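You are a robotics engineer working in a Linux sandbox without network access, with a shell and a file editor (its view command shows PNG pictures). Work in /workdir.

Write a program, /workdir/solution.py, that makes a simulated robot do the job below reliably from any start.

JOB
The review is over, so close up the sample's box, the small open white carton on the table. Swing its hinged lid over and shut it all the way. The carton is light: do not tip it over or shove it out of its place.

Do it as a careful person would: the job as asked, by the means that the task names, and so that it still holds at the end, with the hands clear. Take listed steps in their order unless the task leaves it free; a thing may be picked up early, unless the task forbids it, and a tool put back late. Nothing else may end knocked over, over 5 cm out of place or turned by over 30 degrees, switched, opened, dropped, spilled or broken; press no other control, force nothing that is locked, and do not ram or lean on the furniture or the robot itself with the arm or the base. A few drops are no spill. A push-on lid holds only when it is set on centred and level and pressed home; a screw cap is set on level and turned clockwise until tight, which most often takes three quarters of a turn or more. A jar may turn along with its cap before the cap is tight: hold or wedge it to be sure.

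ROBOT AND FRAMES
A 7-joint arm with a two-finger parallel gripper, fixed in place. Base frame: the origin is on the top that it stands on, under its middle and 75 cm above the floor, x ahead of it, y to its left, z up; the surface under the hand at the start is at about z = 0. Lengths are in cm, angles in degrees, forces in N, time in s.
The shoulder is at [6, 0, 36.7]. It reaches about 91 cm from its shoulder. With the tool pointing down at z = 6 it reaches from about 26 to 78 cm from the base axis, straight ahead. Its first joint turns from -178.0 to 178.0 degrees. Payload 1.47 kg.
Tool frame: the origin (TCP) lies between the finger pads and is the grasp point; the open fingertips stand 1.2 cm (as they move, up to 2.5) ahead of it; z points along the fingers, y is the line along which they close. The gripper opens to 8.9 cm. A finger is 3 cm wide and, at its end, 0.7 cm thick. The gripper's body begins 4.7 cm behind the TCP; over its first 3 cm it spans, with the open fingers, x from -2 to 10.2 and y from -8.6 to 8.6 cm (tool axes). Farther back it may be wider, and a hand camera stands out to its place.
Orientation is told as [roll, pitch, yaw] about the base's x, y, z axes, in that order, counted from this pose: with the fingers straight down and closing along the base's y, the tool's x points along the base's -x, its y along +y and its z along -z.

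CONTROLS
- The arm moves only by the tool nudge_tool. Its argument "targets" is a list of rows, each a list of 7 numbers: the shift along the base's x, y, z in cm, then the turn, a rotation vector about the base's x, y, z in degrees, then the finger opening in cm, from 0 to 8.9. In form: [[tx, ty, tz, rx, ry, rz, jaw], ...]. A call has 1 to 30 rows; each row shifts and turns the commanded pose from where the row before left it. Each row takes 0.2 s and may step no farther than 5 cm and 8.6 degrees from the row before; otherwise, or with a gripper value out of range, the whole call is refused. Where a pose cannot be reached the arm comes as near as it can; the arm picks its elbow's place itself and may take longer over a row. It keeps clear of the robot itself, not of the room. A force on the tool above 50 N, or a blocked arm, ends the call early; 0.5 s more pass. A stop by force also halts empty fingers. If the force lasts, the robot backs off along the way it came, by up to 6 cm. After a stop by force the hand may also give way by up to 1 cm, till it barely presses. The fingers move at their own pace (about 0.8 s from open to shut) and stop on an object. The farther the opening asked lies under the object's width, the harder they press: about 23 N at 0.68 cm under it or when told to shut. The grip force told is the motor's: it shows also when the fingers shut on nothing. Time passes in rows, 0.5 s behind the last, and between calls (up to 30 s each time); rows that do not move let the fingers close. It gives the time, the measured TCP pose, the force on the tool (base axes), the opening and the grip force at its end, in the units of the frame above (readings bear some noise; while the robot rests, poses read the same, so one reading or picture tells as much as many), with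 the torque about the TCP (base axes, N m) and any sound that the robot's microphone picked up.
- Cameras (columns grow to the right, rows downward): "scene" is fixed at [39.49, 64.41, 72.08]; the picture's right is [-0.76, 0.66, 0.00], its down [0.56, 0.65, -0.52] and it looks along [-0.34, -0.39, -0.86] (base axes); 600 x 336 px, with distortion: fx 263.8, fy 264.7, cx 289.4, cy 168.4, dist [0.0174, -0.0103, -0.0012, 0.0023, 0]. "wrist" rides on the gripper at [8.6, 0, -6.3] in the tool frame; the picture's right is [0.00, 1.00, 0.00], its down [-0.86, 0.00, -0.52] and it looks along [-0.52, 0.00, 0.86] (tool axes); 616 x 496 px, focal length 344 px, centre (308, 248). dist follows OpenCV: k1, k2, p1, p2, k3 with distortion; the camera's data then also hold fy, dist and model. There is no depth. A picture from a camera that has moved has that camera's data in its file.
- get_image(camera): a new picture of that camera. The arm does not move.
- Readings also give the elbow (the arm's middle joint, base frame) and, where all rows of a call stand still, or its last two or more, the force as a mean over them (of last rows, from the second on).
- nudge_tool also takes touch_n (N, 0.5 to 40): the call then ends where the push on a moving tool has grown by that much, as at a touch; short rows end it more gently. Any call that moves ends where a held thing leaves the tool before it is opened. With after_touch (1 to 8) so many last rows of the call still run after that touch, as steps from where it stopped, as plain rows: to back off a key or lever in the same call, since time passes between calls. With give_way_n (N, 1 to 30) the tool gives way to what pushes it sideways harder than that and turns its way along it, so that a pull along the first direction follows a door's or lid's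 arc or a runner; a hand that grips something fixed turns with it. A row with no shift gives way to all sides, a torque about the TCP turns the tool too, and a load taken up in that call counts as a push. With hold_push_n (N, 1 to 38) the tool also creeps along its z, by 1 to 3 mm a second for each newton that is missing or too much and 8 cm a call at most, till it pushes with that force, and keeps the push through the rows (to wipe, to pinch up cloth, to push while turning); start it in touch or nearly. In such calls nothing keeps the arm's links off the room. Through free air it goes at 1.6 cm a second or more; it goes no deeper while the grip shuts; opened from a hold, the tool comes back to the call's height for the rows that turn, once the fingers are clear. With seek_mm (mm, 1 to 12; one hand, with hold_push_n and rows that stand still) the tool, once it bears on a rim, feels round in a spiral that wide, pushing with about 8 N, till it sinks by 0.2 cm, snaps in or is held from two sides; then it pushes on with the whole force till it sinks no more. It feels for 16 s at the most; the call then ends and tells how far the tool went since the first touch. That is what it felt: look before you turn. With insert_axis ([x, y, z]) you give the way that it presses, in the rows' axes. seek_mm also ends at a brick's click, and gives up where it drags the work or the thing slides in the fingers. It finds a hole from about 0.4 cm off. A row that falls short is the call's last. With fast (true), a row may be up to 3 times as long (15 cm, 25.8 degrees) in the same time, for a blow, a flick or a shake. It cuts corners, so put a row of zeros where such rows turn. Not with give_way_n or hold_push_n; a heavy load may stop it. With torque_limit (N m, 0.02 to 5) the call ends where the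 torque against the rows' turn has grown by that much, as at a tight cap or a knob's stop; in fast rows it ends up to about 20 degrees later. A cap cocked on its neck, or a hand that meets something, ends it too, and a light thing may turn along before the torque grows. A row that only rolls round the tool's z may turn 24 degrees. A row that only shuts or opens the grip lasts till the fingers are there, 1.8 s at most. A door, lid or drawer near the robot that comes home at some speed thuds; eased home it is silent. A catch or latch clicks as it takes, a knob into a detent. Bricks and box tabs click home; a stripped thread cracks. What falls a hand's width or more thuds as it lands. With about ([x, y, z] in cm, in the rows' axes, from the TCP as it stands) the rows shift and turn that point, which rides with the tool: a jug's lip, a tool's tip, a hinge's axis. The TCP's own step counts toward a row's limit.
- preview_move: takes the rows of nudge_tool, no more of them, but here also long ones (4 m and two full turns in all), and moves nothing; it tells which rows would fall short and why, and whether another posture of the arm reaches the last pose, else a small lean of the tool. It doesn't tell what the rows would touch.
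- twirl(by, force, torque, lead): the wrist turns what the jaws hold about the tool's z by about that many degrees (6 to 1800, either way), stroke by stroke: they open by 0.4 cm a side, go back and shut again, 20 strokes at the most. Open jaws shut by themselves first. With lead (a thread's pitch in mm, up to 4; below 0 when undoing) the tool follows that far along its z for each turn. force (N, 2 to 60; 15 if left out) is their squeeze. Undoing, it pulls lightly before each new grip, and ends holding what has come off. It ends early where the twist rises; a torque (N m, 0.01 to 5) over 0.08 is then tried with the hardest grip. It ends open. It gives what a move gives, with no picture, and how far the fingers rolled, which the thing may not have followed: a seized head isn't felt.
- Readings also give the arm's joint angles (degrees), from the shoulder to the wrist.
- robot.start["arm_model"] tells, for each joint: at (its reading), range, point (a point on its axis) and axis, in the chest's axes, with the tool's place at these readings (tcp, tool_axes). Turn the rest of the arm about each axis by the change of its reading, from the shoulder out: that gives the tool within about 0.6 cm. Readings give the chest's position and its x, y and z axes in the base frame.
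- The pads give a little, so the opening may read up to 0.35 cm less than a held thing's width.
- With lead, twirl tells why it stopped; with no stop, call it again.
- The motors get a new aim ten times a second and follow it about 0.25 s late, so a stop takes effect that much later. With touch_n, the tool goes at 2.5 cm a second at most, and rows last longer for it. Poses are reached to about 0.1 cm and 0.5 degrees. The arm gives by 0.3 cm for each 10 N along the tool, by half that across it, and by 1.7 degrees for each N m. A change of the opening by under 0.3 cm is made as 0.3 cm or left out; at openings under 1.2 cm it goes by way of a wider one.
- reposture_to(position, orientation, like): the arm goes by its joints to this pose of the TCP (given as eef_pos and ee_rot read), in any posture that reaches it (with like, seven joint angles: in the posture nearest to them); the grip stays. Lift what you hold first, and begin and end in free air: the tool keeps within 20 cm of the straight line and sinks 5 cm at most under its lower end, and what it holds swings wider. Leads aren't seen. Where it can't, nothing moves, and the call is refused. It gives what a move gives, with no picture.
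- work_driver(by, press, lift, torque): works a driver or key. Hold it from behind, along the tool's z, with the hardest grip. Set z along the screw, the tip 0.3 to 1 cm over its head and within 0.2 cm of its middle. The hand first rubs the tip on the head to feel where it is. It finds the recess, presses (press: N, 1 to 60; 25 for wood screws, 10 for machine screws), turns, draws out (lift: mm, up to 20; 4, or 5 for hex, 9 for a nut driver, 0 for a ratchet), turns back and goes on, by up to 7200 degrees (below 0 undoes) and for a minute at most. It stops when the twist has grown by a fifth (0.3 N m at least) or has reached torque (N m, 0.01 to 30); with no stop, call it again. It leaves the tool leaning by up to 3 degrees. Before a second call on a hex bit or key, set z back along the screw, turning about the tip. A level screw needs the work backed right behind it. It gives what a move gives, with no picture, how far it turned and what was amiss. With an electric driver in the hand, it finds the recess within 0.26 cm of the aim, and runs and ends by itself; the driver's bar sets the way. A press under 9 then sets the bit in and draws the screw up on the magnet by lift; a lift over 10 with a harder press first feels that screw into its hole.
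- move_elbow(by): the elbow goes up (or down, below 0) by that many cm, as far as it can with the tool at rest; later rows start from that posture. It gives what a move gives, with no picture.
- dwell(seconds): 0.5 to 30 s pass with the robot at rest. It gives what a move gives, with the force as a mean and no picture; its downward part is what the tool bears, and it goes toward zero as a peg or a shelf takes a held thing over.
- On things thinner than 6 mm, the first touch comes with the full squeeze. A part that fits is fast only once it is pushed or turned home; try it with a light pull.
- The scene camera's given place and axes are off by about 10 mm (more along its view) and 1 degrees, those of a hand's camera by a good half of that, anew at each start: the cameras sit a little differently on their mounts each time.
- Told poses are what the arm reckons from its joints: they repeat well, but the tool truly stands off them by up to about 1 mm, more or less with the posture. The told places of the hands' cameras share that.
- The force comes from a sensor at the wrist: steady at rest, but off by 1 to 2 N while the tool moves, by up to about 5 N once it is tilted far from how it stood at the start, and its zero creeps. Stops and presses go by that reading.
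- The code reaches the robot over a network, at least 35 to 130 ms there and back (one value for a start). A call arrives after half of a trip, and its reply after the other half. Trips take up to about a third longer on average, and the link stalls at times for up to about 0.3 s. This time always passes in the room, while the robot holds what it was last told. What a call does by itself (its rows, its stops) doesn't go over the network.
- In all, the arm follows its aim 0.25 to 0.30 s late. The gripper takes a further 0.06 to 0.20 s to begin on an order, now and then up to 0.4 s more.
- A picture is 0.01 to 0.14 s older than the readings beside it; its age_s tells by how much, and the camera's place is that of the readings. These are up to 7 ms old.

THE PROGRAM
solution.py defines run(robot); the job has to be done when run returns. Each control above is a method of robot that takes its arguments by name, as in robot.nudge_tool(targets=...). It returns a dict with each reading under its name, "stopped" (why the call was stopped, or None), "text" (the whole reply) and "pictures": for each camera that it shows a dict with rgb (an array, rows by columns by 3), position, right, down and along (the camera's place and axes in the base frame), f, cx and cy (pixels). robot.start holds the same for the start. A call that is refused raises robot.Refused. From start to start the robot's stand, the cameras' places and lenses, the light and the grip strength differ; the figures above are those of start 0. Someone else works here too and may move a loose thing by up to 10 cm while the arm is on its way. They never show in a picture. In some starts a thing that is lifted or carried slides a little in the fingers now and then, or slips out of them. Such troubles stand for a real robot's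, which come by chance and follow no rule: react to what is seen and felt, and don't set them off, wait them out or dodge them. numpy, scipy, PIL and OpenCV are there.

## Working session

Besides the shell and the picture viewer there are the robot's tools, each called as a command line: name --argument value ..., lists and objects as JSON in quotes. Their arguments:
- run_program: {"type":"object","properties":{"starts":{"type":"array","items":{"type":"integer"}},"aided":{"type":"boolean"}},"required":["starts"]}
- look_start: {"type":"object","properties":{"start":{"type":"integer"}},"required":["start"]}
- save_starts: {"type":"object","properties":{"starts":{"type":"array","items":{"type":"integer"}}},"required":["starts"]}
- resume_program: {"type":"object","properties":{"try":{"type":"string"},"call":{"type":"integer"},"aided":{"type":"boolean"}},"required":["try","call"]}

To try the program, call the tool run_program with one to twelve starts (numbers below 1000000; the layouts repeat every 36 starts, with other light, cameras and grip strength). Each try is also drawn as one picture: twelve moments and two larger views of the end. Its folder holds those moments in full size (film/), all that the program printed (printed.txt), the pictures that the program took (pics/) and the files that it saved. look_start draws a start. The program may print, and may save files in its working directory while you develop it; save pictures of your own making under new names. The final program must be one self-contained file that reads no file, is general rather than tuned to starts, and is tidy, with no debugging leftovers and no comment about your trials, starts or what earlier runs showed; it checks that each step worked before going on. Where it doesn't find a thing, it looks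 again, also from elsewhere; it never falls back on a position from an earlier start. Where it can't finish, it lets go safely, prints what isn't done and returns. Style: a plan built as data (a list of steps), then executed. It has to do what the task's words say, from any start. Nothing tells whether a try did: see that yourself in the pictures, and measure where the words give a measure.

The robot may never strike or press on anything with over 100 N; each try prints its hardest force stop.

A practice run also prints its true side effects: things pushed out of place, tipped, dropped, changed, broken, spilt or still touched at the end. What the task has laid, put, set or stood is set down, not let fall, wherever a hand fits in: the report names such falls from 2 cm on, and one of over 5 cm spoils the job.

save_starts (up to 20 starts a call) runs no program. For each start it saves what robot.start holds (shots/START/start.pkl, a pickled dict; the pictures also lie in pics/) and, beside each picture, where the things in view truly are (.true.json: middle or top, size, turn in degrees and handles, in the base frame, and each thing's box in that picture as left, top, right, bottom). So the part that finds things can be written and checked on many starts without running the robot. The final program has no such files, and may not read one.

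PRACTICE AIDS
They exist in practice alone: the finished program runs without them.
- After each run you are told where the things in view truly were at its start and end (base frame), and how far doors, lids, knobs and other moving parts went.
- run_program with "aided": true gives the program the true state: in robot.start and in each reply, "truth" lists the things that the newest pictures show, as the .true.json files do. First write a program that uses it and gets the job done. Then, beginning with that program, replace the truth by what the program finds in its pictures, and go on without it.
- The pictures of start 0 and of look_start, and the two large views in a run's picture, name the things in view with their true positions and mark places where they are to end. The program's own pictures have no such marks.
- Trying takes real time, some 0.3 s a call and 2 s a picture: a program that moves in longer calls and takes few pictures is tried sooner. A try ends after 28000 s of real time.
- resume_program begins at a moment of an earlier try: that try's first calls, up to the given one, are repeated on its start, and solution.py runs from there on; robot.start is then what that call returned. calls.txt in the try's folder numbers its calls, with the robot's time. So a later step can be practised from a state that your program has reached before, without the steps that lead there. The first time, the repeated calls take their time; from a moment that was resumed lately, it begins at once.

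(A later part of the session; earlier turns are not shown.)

run_program --starts '[13,41,50,68,75,86]'

```text
start 13: the program ran to its end; ended at 65 s after 20 calls; force stops 0; side effects: none; picture: runs/010_start13/film.png
truly, at the start (base frame, cm): small carton lid middle [28.2, 56.0, 5.1], turned to 130.0 degrees (shut 0.0, open 150.0); scale power button middle [24.4, 34.6, 1.8], slid to -0.0 (shut 0.0, open 0.2); tare button middle [24.4, 25.4, 1.8], slid to -0.0 (shut 0.0, open 0.2); digital scale middle [30.0, 30.0, 1.1], turned -90.0 degrees; calliper slider middle [23.3, 15.6, 0.7], slid to 1.2 (shut 0.0, open 14.5); digital calliper middle [22.4, 9.9, 0.4], turned -90.0 degrees; steel parts dish middle [45.5, 30.0, 1.5], turned -90.0 degrees; carton middle [30.0, 59.7, 1.5], turned -26.0 degrees; pocket torch middle [35.0, 9.0, 1.5], turned -72.0 degrees; torch button middle [35.5, 7.5, 2.8], slid to -0.0 (shut 0.0, open 0.2); zip bag middle [43.1, 54.7, 0.4], its own corners [[41.5, 58.1, 0.2], [40.7, 51.9, 0.4], [44.7, 51.5, 0.5], [45.3, 57.7, 0.5]], 100% lying open; turntable button middle [51.7, 23.0, 1.8], slid to -0.0 (shut 0.0, open 0.2)
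truly, at the end (base frame, cm): small carton lid middle [30.3, 60.2, 2.9], turned to -0.0 degrees (shut 0.0, open 150.0); carton middle [30.2, 60.0, 1.5], turned -26.0 degrees; pocket clip middle [42.2, 55.2, 0.2], turned -94.0 degrees; clip screw middle [43.8, 56.6, 0.2], turned -61.0 degrees; zip bag middle [43.0, 54.7, 0.4], its own corners [[41.4, 58.1, 0.2], [40.7, 51.9, 0.4], [44.7, 51.4, 0.5], [45.3, 57.7, 0.5]], 100% lying open; clip screw middle [44.0, 55.8, 0.2], turned 12.0 degrees; table cloth middle [47.0, 74.9, 0.0], its own corners [[19.9, 104.4, 0.1], [18.9, 43.5, 0.1], [74.2, 44.3, 0.1], [74.5, 105.7, 0.1]], 100% lying open; scale power button middle [24.4, 34.6, 1.8], slid to -0.0 (shut 0.0, open 0.2); ruler middle [59.5, 78.9, 0.2], turned -109.0 degrees; digital scale middle [30.0, 30.0, 1.1], turned -90.0 degrees; steel parts dish middle [45.5, 30.0, 1.5], turned -90.0 degrees; tare button middle [24.4, 25.4, 1.8], slid to -0.0 (shut 0.0, open 0.2)
truly, parts that move: small carton lid turns from 0 (shut) to 150 (open) degrees: 130 at the start, -0 to 130 on the way, -0 at the end; scale power button slides from 0 (shut) to 2 (open) mm: -0 at the start, -0 to -0 on the way, -0 at the end; tare button slides from 0 (shut) to 2 (open) mm: -0 at the start, -0 to -0 on the way, -0 at the end; calliper slider slides from 0 (shut) to 145 (open) mm: 12 at the start, 12 to 12 on the way, 12 at the end; torch button slides from 0 (shut) to 2 (open) mm: -0 at the start, -0 to -0 on the way, -0 at the end; turntable button slides from 0 (shut) to 2 (open) mm: -0 at the start, -0 to -0 on the way, -0 at the end
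DEBUG   scores [(129, 0.88)]DEBUG find [32. 55.] True
DEBUG   scores [(130, 0.86)]DEBUG   scores [(132, 0.87)]DEBUG   scores [(133, 0.84)]DEBUG solved [30.11 59.77 -0.   -0.14] 0.05
DEBUG confirm [0.1, 0.2, -0.2, -0.1, -0.0] 0.81
DEBUG confirm [0.1, 0.1, 0.0, -0.5, 0.0] 0.85
DEBUG confirm [0.0, 0.0, 0.0, -115.2, 0.2] 0.76
DEBUG press 0.35 -0.01 4.7
DEBUG   scores [(4, 0.86)]DEBUG check [30.2, 60.0, 333.8, 3.5, -0.2]
The carton is shut.

start 41: the program ran to its end; ended at 64 s after 21 calls; force stops 0; side effects: none; picture: runs/010_start41/film.png
truly, at the start (base frame, cm): small carton lid middle [28.2, 51.0, 5.1], turned to 130.0 degrees (shut 0.0, open 150.0); scale power button middle [24.4, 29.6, 1.8], slid to -0.0 (shut 0.0, open 0.2); harmonica middle [30.0, 55.0, 1.3], turned -28.0 degrees; carton middle [30.0, 54.7, 1.5], turned -26.0 degrees; digital scale middle [30.0, 25.0, 1.1], turned -90.0 degrees; tare button middle [24.4, 20.4, 1.8], slid to -0.0 (shut 0.0, open 0.2); pocket clip middle [42.3, 50.2, 0.2], turned -94.0 degrees; zip bag middle [43.1, 49.7, 0.4], its own corners [[41.5, 53.1, 0.2], [40.7, 46.9, 0.4], [44.7, 46.5, 0.5], [45.3, 52.7, 0.5]], 100% lying open; calliper slider middle [23.3, 10.6, 0.7], slid to 1.2 (shut 0.0, open 14.5); steel parts dish middle [45.5, 25.0, 1.5], turned -90.0 degrees
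truly, at the end (base frame, cm): small carton lid middle [30.3, 55.3, 2.9], turned to -0.0 degrees (shut 0.0, open 150.0); carton middle [30.2, 55.1, 1.5], turned -27.0 degrees; pocket clip middle [41.9, 49.8, 0.2], turned -93.0 degrees; clip screw middle [43.5, 51.2, 0.2], turned -60.0 degrees; zip bag middle [42.7, 49.3, 0.4], its own corners [[41.1, 52.7, 0.2], [40.4, 46.5, 0.4], [44.4, 46.1, 0.5], [44.9, 52.3, 0.5]], 100% lying open; table cloth middle [46.7, 69.5, 0.0], its own corners [[19.4, 98.8, 0.1], [18.7, 38.0, 0.1], [74.0, 39.3, 0.1], [73.9, 100.4, 0.1]], 100% lying open; scale power button middle [24.4, 29.6, 1.8], slid to -0.0 (shut 0.0, open 0.2); ruler middle [59.1, 73.6, 0.2], turned -109.0 degrees; digital scale middle [30.0, 25.0, 1.1], turned -90.0 degrees; steel parts dish middle [45.5, 25.0, 1.5], turned -90.0 degrees; tare button middle [24.4, 20.4, 1.8], slid to -0.0 (shut 0.0, open 0.2)
truly, parts that move: small carton lid turns from 0 (shut) to 150 (open) degrees: 130 at the start, -0 to 130 on the way, -0 at the end; scale power button slides from 0 (shut) to 2 (open) mm: -0 at the start, -0 to -0 on the way, -0 at the end; tare button slides from 0 (shut) to 2 (open) mm: -0 at the start, -0 to -0 on the way, -0 at the end; calliper slider slides from 0 (shut) to 145 (open) mm: 12 at the start, 12 to 12 on the way, 12 at the end; turntable button slides from 0 (shut) to 2 (open) mm: -0 at the start, -0 to -0 on the way, -0 at the end
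DEBUG   scores [(130, 0.85)]DEBUG find [31. 54.] True
DEBUG   scores [(132, 0.85)]DEBUG   scores [(130, 0.85)]DEBUG   scores [(134, 0.83)]DEBUG solved [29.99 54.72 -0.47  0.3 ] 0.04
DEBUG confirm [0.2, 0.1, 0.2, 1.3, -0.2] 0.81
DEBUG confirm [0.2, 0.1, -0.2, 2.0, -0.1] 0.82
DEBUG confirm [0.1, 0.1, -0.6, -110.0, 0.2] 0.81
DEBUG press 0.35 -0.03 4.0
DEBUG press 0.60 -0.04 7.4
DEBUG   scores [(4, 0.85)]DEBUG check [30.1, 55.1, 332.5, 4.2, -0.6]
The carton is shut.

start 50: the program ran to its end; ended at 61 s after 20 calls; force stops 0; side effects: none; picture: runs/010_start50/film.png
truly, at the start (base frame, cm): small carton lid middle [28.2, 51.0, 5.1], turned to 130.0 degrees (shut 0.0, open 150.0); harmonica middle [30.0, 55.0, 1.3], turned -28.0 degrees; carton middle [30.0, 54.7, 1.5], turned -26.0 degrees
truly, at the end (base frame, cm): small carton lid middle [30.3, 55.2, 2.9], turned to -0.0 degrees (shut 0.0, open 150.0); carton middle [30.2, 55.0, 1.5], turned -26.0 degrees; pocket clip middle [42.3, 50.2, 0.2], turned -94.0 degrees; zip bag middle [43.1, 49.7, 0.4], its own corners [[41.5, 53.1, 0.2], [40.8, 46.9, 0.4], [44.7, 46.4, 0.5], [45.3, 52.7, 0.5]], 100% lying open; clip screw middle [44.1, 50.8, 0.2], turned 13.0 degrees; table cloth middle [47.1, 69.9, 0.0], its own corners [[19.9, 99.3, 0.1], [18.9, 38.6, 0.1], [74.2, 39.3, 0.1], [74.5, 100.7, 0.1]], 100% lying open; scale power button middle [24.4, 29.6, 1.8], slid to -0.0 (shut 0.0, open 0.2); ruler middle [59.5, 74.0, 0.2], turned -109.0 degrees; digital scale middle [30.0, 25.0, 1.1], turned -90.0 degrees; steel parts dish middle [45.5, 25.0, 1.5], turned -90.0 degrees; tare button middle [24.4, 20.4, 1.8], slid to -0.0 (shut 0.0, open 0.2)
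truly, parts that move: small carton lid turns from 0 (shut) to 150 (open) degrees: 130 at the start, -0 to 130 on the way, -0 at the end; scale power button slides from 0 (shut) to 2 (open) mm: -0 at the start, -0 to -0 on the way, -0 at the end; tare button slides from 0 (shut) to 2 (open) mm: -0 at the start, -0 to -0 on the way, -0 at the end; calliper slider slides from 0 (shut) to 145 (open) mm: 12 at the start, 12 to 12 on the way, 12 at the end
DEBUG   scores [(131, 0.85)]DEBUG find [30. 54.] True
DEBUG   scores [(133, 0.84)]DEBUG   scores [(133, 0.87)]DEBUG   scores [(136, 0.83)]DEBUG solved [30.09 54.79 -0.35 -0.45] 0.12
DEBUG confirm [0.2, 0.2, 0.0, -0.2, -0.0] 0.82
DEBUG confirm [0.1, 0.2, -0.1, -0.8, 0.1] 0.83
DEBUG confirm [0.1, 0.1, 0.0, -112.9, 0.4] 0.80
DEBUG press 0.35 -0.04 5.1
DEBUG   scores [(4, 0.86)]DEBUG check [30.3, 55.2, 333.5, 4.2, -0.3]
The carton is shut.

start 68: the program ran to its end; ended at 68 s after 22 calls; force stops 0; side effects: none; picture: runs/010_start68/film.png
truly, at the start (base frame, cm): small carton lid middle [28.2, 51.0, 5.1], turned to 130.0 degrees (shut 0.0, open 150.0); turntable platter middle [61.0, 18.0, 3.3], turned to -0.0 degrees (shut 0.0, open 360.0); turntable button middle [51.7, 18.0, 1.8], slid to -0.0 (shut 0.0, open 0.2); display turntable middle [59.5, 18.0, 1.4], turned -90.0 degrees; steel parts dish middle [45.5, 25.0, 1.5], turned -90.0 degrees; star driver middle [68.2, 2.2, 7.6], turned -90.0 degrees; zip bag middle [43.1, 49.7, 0.4], its own corners [[41.5, 53.1, 0.2], [40.7, 46.9, 0.4], [44.7, 46.5, 0.5], [45.3, 52.7, 0.5]], 100% lying open; digital scale middle [30.0, 25.0, 1.1], turned -90.0 degrees; star driver middle [68.2, -1.9, 7.6], turned -90.0 degrees; driver block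 middle [68.0, -2.0, 3.8], turned -90.0 degrees; wristwatch middle [47.0, -1.0, 0.5], turned -86.0 degrees; marker pen middle [57.0, -3.0, 0.9], turned -96.0 degrees; star driver middle [68.2, -5.9, 7.6], turned -90.0 degrees; pocket torch middle [35.0, 4.0, 1.5], turned -72.0 degrees; carton middle [30.0, 54.7, 1.5], turned -26.0 degrees; calliper slider middle [23.3, 10.6, 0.7], slid to 1.2 (shut 0.0, open 14.5)
truly, at the end (base frame, cm): small carton lid middle [30.2, 55.1, 2.9], turned to -0.0 degrees (shut 0.0, open 150.0); carton middle [30.1, 54.9, 1.5], turned -26.0 degrees; pocket clip middle [42.2, 50.2, 0.2], turned -94.0 degrees; clip screw middle [43.8, 51.6, 0.2], turned -61.0 degrees; zip bag middle [43.0, 49.7, 0.4], its own corners [[41.4, 53.1, 0.2], [40.7, 46.9, 0.4], [44.6, 46.4, 0.5], [45.2, 52.6, 0.5]], 100% lying open; table cloth middle [47.0, 70.0, 0.0], its own corners [[19.9, 99.4, 0.1], [18.8, 38.6, 0.1], [74.2, 39.3, 0.1], [74.5, 100.7, 0.1]], 100% lying open; scale power button middle [24.4, 29.6, 1.8], slid to -0.0 (shut 0.0, open 0.2); ruler middle [59.5, 73.9, 0.2], turned -109.0 degrees; digital scale middle [30.0, 25.0, 1.1], turned -90.0 degrees; steel parts dish middle [45.5, 25.0, 1.5], turned -90.0 degrees; tare button middle [24.4, 20.4, 1.8], slid to -0.0 (shut 0.0, open 0.2)
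truly, parts that move: small carton lid turns from 0 (shut) to 150 (open) degrees: 130 at the start, -0 to 130 on the way, -0 at the end; turntable platter turns from 0 (shut) to 360 (open) degrees: -0 at the start, -0 to -0 on the way, -0 at the end; turntable button slides from 0 (shut) to 2 (open) mm: -0 at the start, -0 to -0 on the way, -0 at the end; calliper slider slides from 0 (shut) to 145 (open) mm: 12 at the start, 12 to 12 on the way, 12 at the end; scale power button slides from 0 (shut) to 2 (open) mm: -0 at the start, -0 to -0 on the way, -0 at the end; tare button slides from 0 (shut) to 2 (open) mm: -0 at the start, -0 to -0 on the way, -0 at the end
DEBUG   scores 0.61DEBUG find [60. 22.] False
DEBUG   scores [(131, 0.85)]DEBUG find [32. 55.] True
DEBUG   scores [(130, 0.86)]DEBUG   scores [(131, 0.84)]DEBUG   scores [(134, 0.83)]DEBUG solved [30.11 54.74  0.1  -0.09] 0.02
DEBUG confirm [0.1, 0.2, 0.0, 0.7, 0.0] 0.82
DEBUG confirm [0.0, 0.1, 0.0, 1.4, 0.0] 0.84
DEBUG confirm [-0.0, 0.1, 0.2, -110.8, 0.3] 0.82
DEBUG press 0.35 0.00 4.7
DEBUG   scores [(4, 0.85)]DEBUG check [30.2, 55.0, 334.1, 3.7, -0.2]
The carton is shut.

start 75: the program ran to its end; ended at 64 s after 21 calls; force stops 0; side effects: none; picture: runs/010_start75/film.png
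truly, at the start (base frame, cm): small carton lid middle [23.2, 51.0, 5.1], turned to 130.0 degrees (shut 0.0, open 150.0); harmonica middle [25.0, 55.0, 1.3], turned -28.0 degrees; carton middle [25.0, 54.7, 1.5], turned -26.0 degrees; scale power button middle [19.4, 29.6, 1.8], slid to -0.0 (shut 0.0, open 0.2); digital scale middle [25.0, 25.0, 1.1], turned -90.0 degrees; tare button middle [19.4, 20.4, 1.8], slid to -0.0 (shut 0.0, open 0.2); pocket clip middle [37.3, 50.2, 0.2], turned -94.0 degrees; zip bag middle [38.1, 49.7, 0.4], its own corners [[36.5, 53.1, 0.2], [35.7, 46.9, 0.4], [39.7, 46.5, 0.5], [40.3, 52.7, 0.5]], 100% lying open; steel parts dish middle [40.5, 25.0, 1.5], turned -90.0 degrees; calliper slider middle [18.3, 10.6, 0.7], slid to 1.2 (shut 0.0, open 14.5)
truly, at the end (base frame, cm): small carton lid middle [25.2, 55.3, 2.9], turned to -0.0 degrees (shut 0.0, open 150.0); carton middle [25.1, 55.1, 1.5], turned -26.0 degrees; pocket clip middle [37.1, 50.0, 0.2], turned -93.0 degrees; zip bag middle [37.9, 49.5, 0.4], its own corners [[36.3, 52.9, 0.2], [35.6, 46.7, 0.4], [39.5, 46.3, 0.5], [40.1, 52.5, 0.5]], 100% lying open; table cloth middle [41.9, 69.8, 0.0], its own corners [[14.7, 99.1, 0.1], [13.8, 38.3, 0.1], [69.1, 39.3, 0.1], [69.2, 100.6, 0.1]], 100% lying open; scale power button middle [19.4, 29.6, 1.8], slid to -0.0 (shut 0.0, open 0.2); ruler middle [54.3, 73.8, 0.2], turned -109.0 degrees; digital scale middle [25.0, 25.0, 1.1], turned -90.0 degrees; steel parts dish middle [40.5, 25.0, 1.5], turned -90.0 degrees; tare button middle [19.4, 20.4, 1.8], slid to -0.0 (shut 0.0, open 0.2)
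truly, parts that move: small carton lid turns from 0 (shut) to 150 (open) degrees: 130 at the start, -0 to 130 on the way, -0 at the end; scale power button slides from 0 (shut) to 2 (open) mm: -0 at the start, -0 to -0 on the way, -0 at the end; tare button slides from 0 (shut) to 2 (open) mm: -0 at the start, -0 to -0 on the way, -0 at the end; calliper slider slides from 0 (shut) to 145 (open) mm: 12 at the start, 12 to 12 on the way, 12 at the end
DEBUG   scores [(129, 0.86)]DEBUG find [26. 55.] True
DEBUG   scores [(129, 0.88)]DEBUG   scores [(131, 0.84)]DEBUG   scores [(136, 0.83)]DEBUG solved [25.03 54.77  1.12 -0.3 ] 0.01
DEBUG confirm [0.2, 0.1, -0.2, 0.0, 0.0] 0.84
DEBUG confirm [0.2, 0.1, -0.5, 1.4, 0.0] 0.85
DEBUG confirm [0.1, 0.1, -0.6, -109.4, 0.2] 0.85
DEBUG press 0.35 -0.06 3.7
DEBUG press 0.60 -0.08 6.0
DEBUG   scores [(4, 0.86)]DEBUG check [25.1, 55.1, 333.4, 3.7, -1.7]
The carton is shut.

start 86: the program ran to its end; ended at 58 s after 20 calls; force stops 0; side effects: none; picture: runs/010_start86/film.png
truly, at the start (base frame, cm): small carton lid middle [28.2, 51.0, 5.1], turned to 130.0 degrees (shut 0.0, open 150.0); scale power button middle [24.4, 29.6, 1.8], slid to -0.0 (shut 0.0, open 0.2); digital scale middle [30.0, 25.0, 1.1], turned -90.0 degrees; tare button middle [24.4, 20.4, 1.8], slid to -0.0 (shut 0.0, open 0.2); steel parts dish middle [45.5, 25.0, 1.5], turned -90.0 degrees; calliper slider middle [23.3, 10.6, 0.7], slid to 1.2 (shut 0.0, open 14.5); carton middle [30.0, 54.7, 1.5], turned -26.0 degrees; zip bag middle [43.1, 49.7, 0.4], its own corners [[41.5, 53.1, 0.2], [40.7, 46.9, 0.4], [44.7, 46.5, 0.5], [45.3, 52.7, 0.5]], 100% lying open; harmonica middle [30.0, 55.0, 1.3], turned -28.0 degrees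; pocket clip middle [42.3, 50.2, 0.2], turned -94.0 degrees; turntable button middle [51.7, 18.0, 1.8], slid to -0.0 (shut 0.0, open 0.2); digital calliper middle [22.4, 4.9, 0.4], turned -90.0 degrees; pocket torch middle [35.0, 4.0, 1.5], turned -72.0 degrees; turntable platter middle [61.0, 18.0, 3.3], turned to -0.0 degrees (shut 0.0, open 360.0); display turntable middle [59.5, 18.0, 1.4], turned -90.0 degrees; wristwatch middle [47.0, -1.0, 0.5], turned -86.0 degrees
truly, at the end (base frame, cm): small carton lid middle [30.3, 55.3, 2.9], turned to -0.0 degrees (shut 0.0, open 150.0); carton middle [30.2, 55.0, 1.5], turned -26.0 degrees; pocket clip middle [42.2, 50.2, 0.2], turned -94.0 degrees; clip screw middle [43.8, 51.6, 0.2], turned -61.0 degrees; zip bag middle [43.0, 49.7, 0.4], its own corners [[41.4, 53.1, 0.2], [40.7, 46.9, 0.4], [44.7, 46.5, 0.5], [45.3, 52.7, 0.5]], 100% lying open; table cloth middle [47.1, 70.0, 0.0], its own corners [[19.9, 99.4, 0.1], [18.9, 38.6, 0.1], [74.2, 39.3, 0.1], [74.5, 100.7, 0.1]], 100% lying open; scale power button middle [24.4, 29.6, 1.8], slid to -0.0 (shut 0.0, open 0.2); ruler middle [59.5, 74.0, 0.2], turned -109.0 degrees; digital scale middle [30.0, 25.0, 1.1], turned -90.0 degrees; steel parts dish middle [45.5, 25.0, 1.5], turned -90.0 degrees; tare button middle [24.4, 20.4, 1.8], slid to -0.0 (shut 0.0, open 0.2)
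truly, parts that move: small carton lid turns from 0 (shut) to 150 (open) degrees: 130 at the start, -0 to 130 on the way, -0 at the end; scale power button slides from 0 (shut) to 2 (open) mm: -0 at the start, -0 to -0 on the way, -0 at the end; tare button slides from 0 (shut) to 2 (open) mm: -0 at the start, -0 to -0 on the way, -0 at the end; calliper slider slides from 0 (shut) to 145 (open) mm: 12 at the start, 12 to 12 on the way, 12 at the end; turntable button slides from 0 (shut) to 2 (open) mm: -0 at the start, -0 to -0 on the way, -0 at the end; turntable platter turns from 0 (shut) to 360 (open) degrees: -0 at the start, -0 to -0 on the way, -0 at the end
DEBUG   scores [(130, 0.84)]DEBUG find [29. 55.] True
DEBUG   scores [(130, 0.87)]DEBUG   scores [(130, 0.85)]DEBUG   scores [(134, 0.84)]DEBUG solved [30.15 54.76  0.23  0.1 ] 0.04
DEBUG confirm [0.1, 0.2, -0.2, 1.2, -0.2] 0.80
DEBUG confirm [0.0, 0.1, 0.0, -0.3, -0.2] 0.84
DEBUG confirm [0.1, 0.1, -0.4, -112.3, 0.2] 0.80
DEBUG press 0.35 -0.01 4.6
DEBUG   scores [(4, 0.84)]DEBUG check [30.3, 55.1, 333.8, 3.7, -0.4]
The carton is shut.
```

```bash
cd /workdir && cat solution.py && ls runs | tail -20
```

```text
"""Shut the hinged lid of the small white carton.

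The carton is found by matching a model of its edges to the pictures. The fingertips then go behind
the lid, carry it over along its arc and press its flap home from straight above.
Lengths are in cm, angles in degrees, forces in N.
"""
import itertools
from dataclasses import dataclass
from typing import Callable

import cv2
import numpy as np
from scipy.spatial.distance import cdist
from scipy.spatial.transform import Rotation

# The carton. Its own axes: u along the hinge, v from the hinge to the front wall, z up.
LENGTH, WIDTH, FOOT, RIM = 14.0, 5.0, 0.1, 3.0
LID_DEPTH, FLAP_DEPTH, FLAP_INSET = 4.95, 1.25, 0.3
LID_OPEN, LID_LIMIT = 130.0, 150.0
LID_AJAR = 20.0             # the flap is about to meet the front wall
LID_SHUT = 7.0              # the finest gap that a picture can tell from none

# A pose of the carton is [x, y, yaw, lid angle, rise]; rise takes up the camera's error in height.
X, Y, YAW, LID, RISE = range(5)

# Seeing.
EDGE_CONTRAST = 0.02        # the gradient of log brightness, per pixel, that counts as half an edge
GOOD_MATCH = 0.68           # the share of the model's edges that a picture has to show
REACH = (28.0, 78.0)
FIT_STEPS = (0.5, 0.25, 0.12, 0.05)
SURVEY_HEIGHT, SURVEY_RADIUS = 36.0, 64.0
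SURVEY_BEARINGS, SURVEY_TURNS = range(-100, 101, 40), (0, 40, -40)
CLOSE_HEIGHT, SIDE_VIEW_TURN = 15.0, 75.0
SAME_PLACE, SAME_YAW, ROUGHLY_SAME_PLACE = 0.6, 4.0, 3.0

# Moving.
JAW_OPEN, JAW_PUSH = 8.9, 4.0
FINGER_AHEAD, FINGER_HALF_WIDTH = 2.45, 1.5
PUSH_RADIUS = 3.0           # near enough to the hinge that the push stays over the carton's base
BACK_CLEARANCE = 1.8
GUARD_FORCE, PRESS_LIMIT = 5.0, 18.0
PRESS_DEPTHS = np.arange(0.35, 2.0, 0.25)       # how far under the shut lid the fingertips are aimed
SEATED = ((0.1, 4.0), (0.25, 8.0))              # (gap, push): a wider gap takes a firmer push to count as shut
MAX_SETBACKS = 6


class Trouble(Exception):
    """A step did not have the result it should have."""


def wrap(angle):
    return (angle + 180) % 360 - 180


def turned(angle):
    c, s = np.cos(np.radians(angle)), np.sin(np.radians(angle))
    return np.array([[c, -s], [s, c]])


def bearing(point):
    return np.degrees(np.arctan2(point[1], point[0]))


# ---------------------------------------------------------------- the carton's model

def carton_model():
    """Panels (three corners each), upper edges and all edges; a point is [u, v, z, along lid, along flap]."""
    u, v = LENGTH / 2, WIDTH / 2
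    ring = [(-u, -v), (u, -v), (u, v), (-u, v)]
    top = [(a, b, RIM, 0, 0) for a, b in ring]
    foot = [(a, b, FOOT, 0, 0) for a, b in ring]
    tip = [(a, -v, RIM, LID_DEPTH, 0) for a in (-u, u)]
    fold = [(a, -v, RIM, LID_DEPTH, 0) for a in (FLAP_INSET - u, u - FLAP_INSET)]
    tuck = [(a, -v, RIM, LID_DEPTH - 0.1, FLAP_DEPTH) for a in (FLAP_INSET - u, u - FLAP_INSET)]
    panels = [(top[i], top[i - 1], foot[i]) for i in range(4)]
    panels += [(top[0], top[1], top[3]), (top[0], top[1], tip[0]), (fold[0], fold[1], tuck[0])]
    upper = [(top[i], top[i - 1]) for i in range(4)] + [(top[0], tip[0]), (top[1], tip[1]), tip, tuck]
    other = [(foot[i], foot[i - 1]) for i in range(4)] + list(zip(top, foot)) + list(zip(fold, tuck))
    return np.array(panels), np.array(upper), np.array(upper + other)


def edge_samples(edges, spacing, long_spacing):
    """Pairs of neighbouring points along the edges, with a spacing of its own for the long edges."""
    pairs = []
    for a, b in edges:
        length = np.linalg.norm(b - a)
        count = round(length / (long_spacing if length > WIDTH + 1 else spacing))
        for share in (np.arange(count) + 0.5) / count:
            pairs.append([a + (b - a) * share, a + (b - a) * (share + 0.2 / length)])
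    return np.array(pairs)


PANELS, UPPER_EDGES, ALL_EDGES = carton_model()
SEARCH_SAMPLES = edge_samples(UPPER_EDGES, 1.3, 2.6)
FIT_SAMPLES = edge_samples(ALL_EDGES, 0.4, 0.8)
DENSE_SAMPLES = edge_samples(ALL_EDGES, 0.25, 0.25)
NEIGHBOURS = np.array(list(itertools.product((0, -1, 1), repeat=5))) * [0.6, 0.6, 5.0, 10.0, 0.6]


def place(points, poses):
    """Base-frame places of model points for each pose, as (poses, ..., 3)."""
    shape = (5, -1) + (1,) * (points.ndim - 1)
    x, y, yaw, lid, rise = np.atleast_2d(poses).T.reshape(shape).astype(np.float32)
    yaw, lid = np.radians(yaw), np.radians(lid)
    u, v, z, on_lid, on_flap = np.moveaxis(points, -1, 0).astype(np.float32)
    v = v + on_lid * np.cos(lid) + on_flap * np.sin(lid)
    z = z + on_lid * np.sin(lid) - on_flap * np.cos(lid) + rise
    return np.stack([x + u * np.cos(yaw) - v * np.sin(yaw), y + u * np.sin(yaw) + v * np.cos(yaw), z], -1)


def with_lid(pose, angle):
    return np.array([*pose[:LID], angle, pose[RISE]])


def same_place(a, b):
    return np.linalg.norm(a[:2] - b[:2]) < SAME_PLACE and abs(wrap(a[YAW] - b[YAW])) < SAME_YAW


# ---------------------------------------------------------------- seeing

@dataclass
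class Sighting:
    pose: np.ndarray
    match: float            # over the edges that lie inside the picture
    in_view: float

    @property
    def score(self):
        return self.match * self.in_view


class View:
    """One picture, in which the carton's edges can be matched."""

    def __init__(self, picture, camera_shift=(0.0, 0.0)):
        self.picture = picture
        self.position = (picture["position"] + np.append(camera_shift, 0)).astype(np.float32)
        self.axes = np.array([picture[k] for k in ("right", "down", "along")], np.float32)
        self.size = np.array(picture["rgb"].shape[1::-1])
        red, green, blue = np.moveaxis(np.log(picture["rgb"].astype(np.float32) + 25), -1, 0)
        self.channels = np.dstack([(red + green + blue) / 3, 2 * (green - red), 2 * (green - blue)])
        self.fields = {}

    def edge_field(self, scale):
        """Edge direction (as a doubled angle) times a saturating edge strength, at a scale in pixels."""
        scale = max(1, round(scale))
        if scale not in self.fields:
            smooth = cv2.GaussianBlur(self.channels, (0, 0), scale)
            gx, gy = (cv2.Sobel(smooth, cv2.CV_32F, *order, scale=scale / 8) for order in ((1, 0), (0, 1)))
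            direction = np.dstack([(gx * gx - gy * gy).sum(2), (2 * gx * gy).sum(2)])
            self.fields[scale] = direction / ((gx * gx + gy * gy).sum(2, keepdims=True) + EDGE_CONTRAST ** 2)
        return self.fields[scale]

    def project(self, points):
        camera = self.picture
        x, y, z = np.moveaxis((points - self.position) @ self.axes.T, -1, 0)
        z = np.maximum(z, 1.0)
        x, y = np.clip(x / z, -2, 2), np.clip(y / z, -2, 2)
        if "dist" in camera:
            k1, k2, p1, p2, k3 = map(float, camera["dist"])
            r2 = np.minimum(x * x + y * y, 3.0)
            radial = 1 + r2 * (k1 + r2 * (k2 + r2 * k3))
            x, y = (x * radial + 2 * p1 * x * y + p2 * (r2 + 2 * x * x),
                    y * radial + 2 * p2 * x * y + p1 * (r2 + 2 * y * y))
        return np.stack([camera["f"] * x + camera["cx"], camera.get("fy", camera["f"]) * y + camera["cy"]], -1)

    def shows(self, points):
        pixels = self.project(points)
        return np.all((pixels > 2) & (pixels < self.size - 3), -1)

    def pixels_per_cm(self, spots):
        level = np.linalg.norm(spots[..., :2] - self.position[:2], axis=-1)
        return self.picture["f"] / np.hypot(level, self.position[2] - RIM)

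    def agreement(self, samples, poses, scale):
        """How well each sample lies on an edge of its own direction (-1 to 1), for each pose."""
        pixels = self.project(place(samples, poses))
        at = np.ascontiguousarray(pixels[:, :, 0], np.float32)
        dx, dy = np.moveaxis(pixels[:, :, 1] - at, -1, 0)
        field = cv2.remap(self.edge_field(scale), at, None, cv2.INTER_LINEAR)
        return ((dy * dy - dx * dx) * field[..., 0] - 2 * dx * dy * field[..., 1]) / (dx * dx + dy * dy + 1e-6)

    def unhidden(self, samples, pose):
        """The samples that the carton itself does not hide from this camera."""
        points = place(samples[:, 0], pose)[0]
        rays = self.position - points
        rays /= np.linalg.norm(rays, axis=1, keepdims=True)
        free = np.ones(len(points), bool)
        for corner, a, b in place(PANELS, pose)[0]:
            sides = np.array([a - corner, b - corner])
            normal = np.cross(*sides)
            distance = (corner - points) @ normal / (rays @ normal + 1e-9)
            share = (points + distance[:, None] * rays - corner) @ sides.T / (sides ** 2).sum(1)
            free &= ~((distance > 0.1) & np.all((share > 0) & (share < 1), 1))
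        return samples[free]

    def fit(self, pose, steps=FIT_STEPS):
        """Climb from a rough pose to the one whose edges match the picture best."""
        for step in steps:
            scale = 0.7 * step * self.pixels_per_cm(pose)
            for _ in range(6):
                trials = pose + NEIGHBOURS * step
                trials[:, LID] = np.clip(trials[:, LID], 0, LID_LIMIT)
                trials[:, RISE] = np.clip(trials[:, RISE], -2.5, 2.5)
                best = self.agreement(self.unhidden(FIT_SAMPLES, pose), trials, scale).mean(1).argmax()
                pose = trials[best]
                if best == 0:
                    break
        samples = self.unhidden(FIT_SAMPLES, pose)
        inside = self.shows(place(samples[:, 0], pose)[0])
        match = self.agreement(samples, pose, 1)[0, inside].sum() / max(inside.sum(), 0.4 * len(samples))
        return Sighting(pose, float(match), float(inside.mean()))

    def evidence(self, pose):
        """Length of edge found less length of edge missing, with coinciding edges counted once."""
        samples = self.unhidden(DENSE_SAMPLES, pose)
        spots = self.project(place(samples[:, 0], pose)[0]) / self.pixels_per_cm(pose)
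        crowding = np.exp(-cdist(spots, spots, "sqeuclidean") / (2 * 0.2 ** 2)).sum(1)
        return float(((self.agreement(samples, pose, 1)[0] - 0.45) / crowding).sum())

    def search(self, lid, count=10):
        """Fits at the most promising places within reach, for about this lid angle."""
        line = np.arange(-REACH[1], REACH[1], 1.0)
        spots = np.stack(np.meshgrid(line, line), -1).reshape(-1, 2)
        radius = np.linalg.norm(spots, axis=1)
        spots = spots[(radius > REACH[0]) & (radius < REACH[1]) & self.shows(np.insert(spots, 2, RIM, 1))]
        if not len(spots):
            return []
        scales = np.ceil(0.3 * self.pixels_per_cm(spots))
        batches, scores = [], []
        for scale, yaw in itertools.product(np.unique(scales), range(0, 360, 10)):
            band = spots[scales == scale]
            batches.append(np.c_[band, np.tile([yaw, lid, 0], (len(band), 1))])
            scores.append(self.agreement(SEARCH_SAMPLES, batches[-1], scale).mean(1))
        poses, scores = np.concatenate(batches), np.concatenate(scores)
        sightings = []
        for _ in range(count):
            pose = poses[scores.argmax()]
            sightings.append(self.fit(pose))
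            near = np.linalg.norm(poses[:, :2] - pose[:2], axis=1) < 2.5
            scores[near & (np.abs(wrap(poses[:, YAW] - pose[YAW])) < 25)] = -1
        return sightings

    def locate(self, expected):
        """The carton's pose, wherever it now stands in the picture and however its lid does, or None."""
        sightings = [self.fit(expected)] + self.search(expected[LID])
        likeliest = max(sightings, key=lambda s: s.score).pose
        if likeliest[LID] < LID_AJAR and abs(wrap(likeliest[YAW] - expected[YAW])) > 90:
            likeliest = likeliest + [0, 0, 180, 0, 0]       # a lowered lid hides which side the hinge is on
        boxes = [likeliest] if same_place(likeliest, expected) else [likeliest, expected]
        sightings = [self.fit(with_lid(box, lid)) for box in boxes for lid in (box[LID], 0, 14, 40, 90, LID_OPEN)]
        good = [s.pose for s in sightings if s.score > GOOD_MATCH]
        print("DEBUG   scores", sorted({(round(s.pose[LID]), round(s.score, 2)) for s in sightings if s.score > GOOD_MATCH})[-1:] or round(max(s.score for s in sightings), 2), end="")
        return max(good, key=self.evidence, default=None)


# ---------------------------------------------------------------- moving

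def easy_yaw(point):
    """The hand's yaw that leaves the wrist mid-range over this point: the camera is on the outer side."""
    return bearing(point) - 180


def upright(point, height, yaw):
    """A hand pose [x, y, z, roll, pitch, yaw], fingers down, with the yaw inside the wrist's range."""
    return np.array([*point[:2], height, 0, 0, easy_yaw(point) + wrap(yaw - easy_yaw(point))])


class Arm:
    """Keeps the commanded pose and turns paths into rows."""

    def __init__(self, robot):
        self.robot = robot
        self.reading = robot.start
        self.take_measured_pose(easy_yaw(robot.start["eef_pos"]) - robot.start["joint angles"][6])

    def take_measured_pose(self, near_yaw):
        roll, pitch, yaw = self.reading["ee_rot"]
        self.pose = np.array([*self.reading["eef_pos"], roll, pitch, near_yaw + wrap(yaw - near_yaw)])

    def follow(self, waypoints, jaw, step=4.0, slack=1.0, **options):
        """Go through the waypoints in straight lines; Trouble if the hand is stopped or falls short."""
        path = [self.pose]
        for goal in waypoints:
            change = goal - path[-1]
            count = int(np.ceil(max(np.linalg.norm(change[:3]) / step, np.linalg.norm(change[3:]) / 8, 1)))
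            path += list(np.linspace(path[-1], goal, count + 1)[1:])
        for first in range(0, len(path) - 1, 30):
            part = np.array(path[first:first + 31])
            turns = Rotation.from_euler("xyz", part[:, 3:], degrees=True)
            rows = np.c_[np.diff(part[:, :3], axis=0), (turns[1:] * turns[:-1].inv()).as_rotvec(degrees=True)]
            try:
                self.reading = self.robot.nudge_tool(targets=[[*row, jaw] for row in rows.tolist()], **options)
            except self.robot.Refused as refusal:
                raise Trouble(f"a move was refused ({refusal})") from refusal
            self.pose = part[-1]
            short = np.linalg.norm(self.pose[:3] - self.reading["eef_pos"]) > slack
            if self.reading["stopped"] or short or abs(wrap(self.pose[5] - self.reading["ee_rot"][2])) > 5:
                self.take_measured_pose(part[:, 5].mean())
                raise Trouble(self.reading["stopped"] or "the hand fell short of its aim")

    def travel(self, goal, jaw):
        """Up first, then round the base rather than past it, and down last."""
        height = max(self.pose[2], goal[2])
        ends = [[np.linalg.norm(p[:2]), bearing(p), *p[3:]] for p in (self.pose, goal)]
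        legs = 1 + int(abs(ends[1][1] - ends[0][1]) / 20)
        waypoints = [np.array([*turned(angle) @ [radius, 0], height, *rotation])
                     for radius, angle, *rotation in np.linspace(*ends, legs + 1)]
        self.follow(waypoints + [goal], jaw)


# ---------------------------------------------------------------- the job

class Job:
    """The steps, and what they have found out so far."""

    def __init__(self, robot):
        self.robot = robot
        self.arm = Arm(robot)
        self.carton = None
        self.camera_error = np.zeros(2)     # level, in axes that turn with the hand
        self.survey_turns = itertools.cycle(SURVEY_TURNS)

    def look(self):
        picture = self.robot.get_image(camera="wrist")["pictures"]["wrist"]
        return View(picture, -turned(self.arm.pose[5]) @ self.camera_error)

    def hand_at(self, ahead, above):
        """The hand's pose, camera to the front, with the fingertips' leading edge this far from the hinge."""
        v = ahead - WIDTH / 2 - FINGER_HALF_WIDTH
        point = self.carton[:2] + turned(self.carton[YAW]) @ [0, v]
        return upright(point, RIM + above + FINGER_AHEAD, self.carton[YAW] - 90)

    def confirm_in_place(self, lid):
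        """Trouble unless a new picture shows the carton where it was measured; gives the lid's angle."""
        view = self.look()
        fits = [view.fit(with_lid(self.carton, lid), FIT_STEPS[first:]) for first in range(3)]
        seen = max(fits, key=lambda s: s.match)
        print(f"DEBUG confirm {np.round(seen.pose - self.carton, 1).tolist()} {seen.match:.2f}")
        if seen.match < GOOD_MATCH - 0.05 or not same_place(seen.pose, self.carton):
            raise Trouble("the carton and its lid are not as expected")
        return seen.pose[LID]

    def places_to_look(self):
        """Where the carton seems to be, and then all round the base, nearest first."""
        if self.carton is not None:
            yield self.carton[:2]
        else:
            hints = [s for picture in self.robot.start["pictures"].values() for s in View(picture).search(LID_OPEN)]
            hint = max(hints, key=lambda s: s.score, default=None)
            if hint and hint.score > GOOD_MATCH and abs(bearing(hint.pose)) < max(SURVEY_BEARINGS):
                yield hint.pose[:2]
        remaining = list(SURVEY_BEARINGS)
        while remaining:
            remaining.sort(key=lambda angle: abs(angle - bearing(self.arm.pose)))
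            yield turned(remaining.pop(0)) @ [SURVEY_RADIUS, 0]

    def find(self):
        """Look down from high up; each new round of looking has the hand turned another way."""
        turn = next(self.survey_turns)
        for spot in self.places_to_look():
            yaw = easy_yaw(spot) + turn
            point = spot + turned(yaw) @ [-6.0, 0]
            point *= np.clip(np.linalg.norm(point), 40, SURVEY_RADIUS) / np.linalg.norm(point)
            self.arm.travel(upright(point, SURVEY_HEIGHT, yaw), JAW_OPEN)
            expected = np.array([*spot, 0, LID_OPEN, 0]) if self.carton is None else self.carton
            pose = self.look().locate(expected)
            print("DEBUG find", np.round(spot), pose is not None)
            if pose is not None:
                self.carton = pose
                return
        self.carton = None
        raise Trouble("the carton is nowhere in sight")

    def measure(self):
        """Look from three sides. The camera's mounting error turns with the hand and the carton does not."""
        middle = easy_yaw(self.carton)
        poses, equations = [], []
        for yaw in (middle + SIDE_VIEW_TURN, middle - SIDE_VIEW_TURN, self.carton[YAW] - 90):
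            self.arm.travel(upright(self.carton[:2] + turned(yaw) @ [-1.5, 0], CLOSE_HEIGHT, yaw), JAW_OPEN)
            poses.append(self.look().locate(self.carton))
            if poses[-1] is None or np.linalg.norm(poses[-1][:2] - self.carton[:2]) > ROUGHLY_SAME_PLACE:
                raise Trouble("the carton is not where it was first seen")
            equations.append(np.c_[np.eye(2), turned(yaw)])
        equations, seen = np.vstack(equations), np.concatenate([pose[:2] for pose in poses])
        solution = np.linalg.lstsq(equations, seen, rcond=None)[0]
        self.carton = poses[-1]
        misfit = np.abs(equations @ solution - seen).max()
        print("DEBUG solved", solution.round(2), misfit.round(2))
        if misfit > SAME_PLACE / 2 or max(abs(wrap(p[YAW] - self.carton[YAW])) for p in poses) > SAME_YAW:
            raise Trouble("the views of the carton disagree")
        self.carton[:2] = solution[:2]
        self.carton[LID] = np.median([pose[LID] for pose in poses])
        self.camera_error += solution[2:]

    def reach_behind(self):
        overhang = max(0.0, -LID_DEPTH * np.cos(np.radians(self.carton[LID])))
        behind = -overhang - BACK_CLEARANCE
        self.arm.travel(self.hand_at(behind, 8.0), JAW_PUSH)
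        self.confirm_in_place(self.carton[LID])
        self.arm.follow([self.hand_at(behind, PUSH_RADIUS)], JAW_PUSH, step=0.5, touch_n=GUARD_FORCE)
        self.confirm_in_place(self.carton[LID])

    def swing(self):
        """Push the lid upright, then follow its arc down to where the flap meets the front wall."""
        angles = np.radians(np.linspace(90, LID_AJAR, 11))
        arc = [self.hand_at(PUSH_RADIUS * np.cos(a), PUSH_RADIUS * np.sin(a)) for a in angles]
        self.arm.follow(arc, JAW_PUSH, step=0.5, touch_n=GUARD_FORCE)
        self.carton[LID] = self.confirm_in_place(min(self.carton[LID], LID_AJAR - 4))
        if self.carton[LID] > 1.5 * LID_AJAR:
            raise Trouble("the lid has not come down")

    def press(self):
        """Press straight down, and no harder than it takes to bear on the lid at its shut level."""
        level = self.hand_at(PUSH_RADIUS, 0)[2]
        unloaded = self.arm.reading["force"][2]
        self.carton[LID] = 0
        for depth in PRESS_DEPTHS:
            self.arm.follow([self.hand_at(PUSH_RADIUS, -depth)], JAW_PUSH, step=0.2, slack=np.inf)
            gap, push = self.arm.reading["eef_pos"][2] - level, self.arm.reading["force"][2] - unloaded
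            print(f"DEBUG press {depth:.2f} {gap:.2f} {push:.1f}")
            if any(gap < widest and push > least for widest, least in SEATED):
                self.arm.follow([self.hand_at(PUSH_RADIUS, 1.5)], JAW_PUSH)
                return
            if gap < -0.5 or push > PRESS_LIMIT:
                break
        raise Trouble(f"the fingertips ended {gap:+.1f} cm from the shut level, pushing with {push:.0f} N")

    def check_shut(self):
        """With the fingers off the lid, see from the front that it stays down."""
        self.arm.travel(self.hand_at(8.5, 5.5), JAW_OPEN)
        self.robot.dwell(seconds=1.0)
        pose = self.look().locate(self.carton)
        print("DEBUG check", pose is not None and pose.round(1).tolist())
        if pose is None:
            raise Trouble("the carton does not show from the front")
        self.carton = pose
        if pose[LID] > LID_SHUT:
            raise Trouble(f"the lid stands open by {pose[LID]:.0f} degrees")

    def lift_clear(self):
        goal = self.arm.pose.copy()
        goal[2] = max(goal[2], CLOSE_HEIGHT + 5)
        try:
            self.arm.follow([goal], float(np.clip(self.arm.reading["finger_gap"], 0, JAW_OPEN)))
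        except Trouble as trouble:
            print(f"The hand did not lift all the way: {trouble}.")


@dataclass(frozen=True)
class Step:
    name: str
    action: Callable[[Job], None]
    retry_from: str


PLAN = [
    Step("find the carton", Job.find, retry_from="find the carton"),
    Step("measure the carton", Job.measure, retry_from="find the carton"),
    Step("reach behind the lid", Job.reach_behind, retry_from="find the carton"),
    Step("swing the lid over", Job.swing, retry_from="find the carton"),
    Step("press the lid home", Job.press, retry_from="check that the lid is shut"),
    Step("check that the lid is shut", Job.check_shut, retry_from="find the carton"),
]


def run(robot):
    job = Job(robot)
    names = [step.name for step in PLAN]
    index = setbacks = 0
    while index < len(PLAN) and setbacks < MAX_SETBACKS:
        step = PLAN[index]
        try:
            step.action(job)
            index += 1
        except Trouble as trouble:
            print(f"Could not {step.name}: {trouble}.")
            setbacks += 1
            job.lift_clear()
            index = names.index(step.retry_from)
    job.lift_clear()
    print("The carton is shut." if index == len(PLAN) else "Not done: the carton's lid was not seen shut.")
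007_start0
007_start1
007_start18
007_start21
007_start3
007_start30
007_start7
007_start9
008_start0
008_start13
008_start32
008_start40
009_start0
009_start7
010_start13
010_start41
010_start50
010_start68
010_start75
010_start86
```

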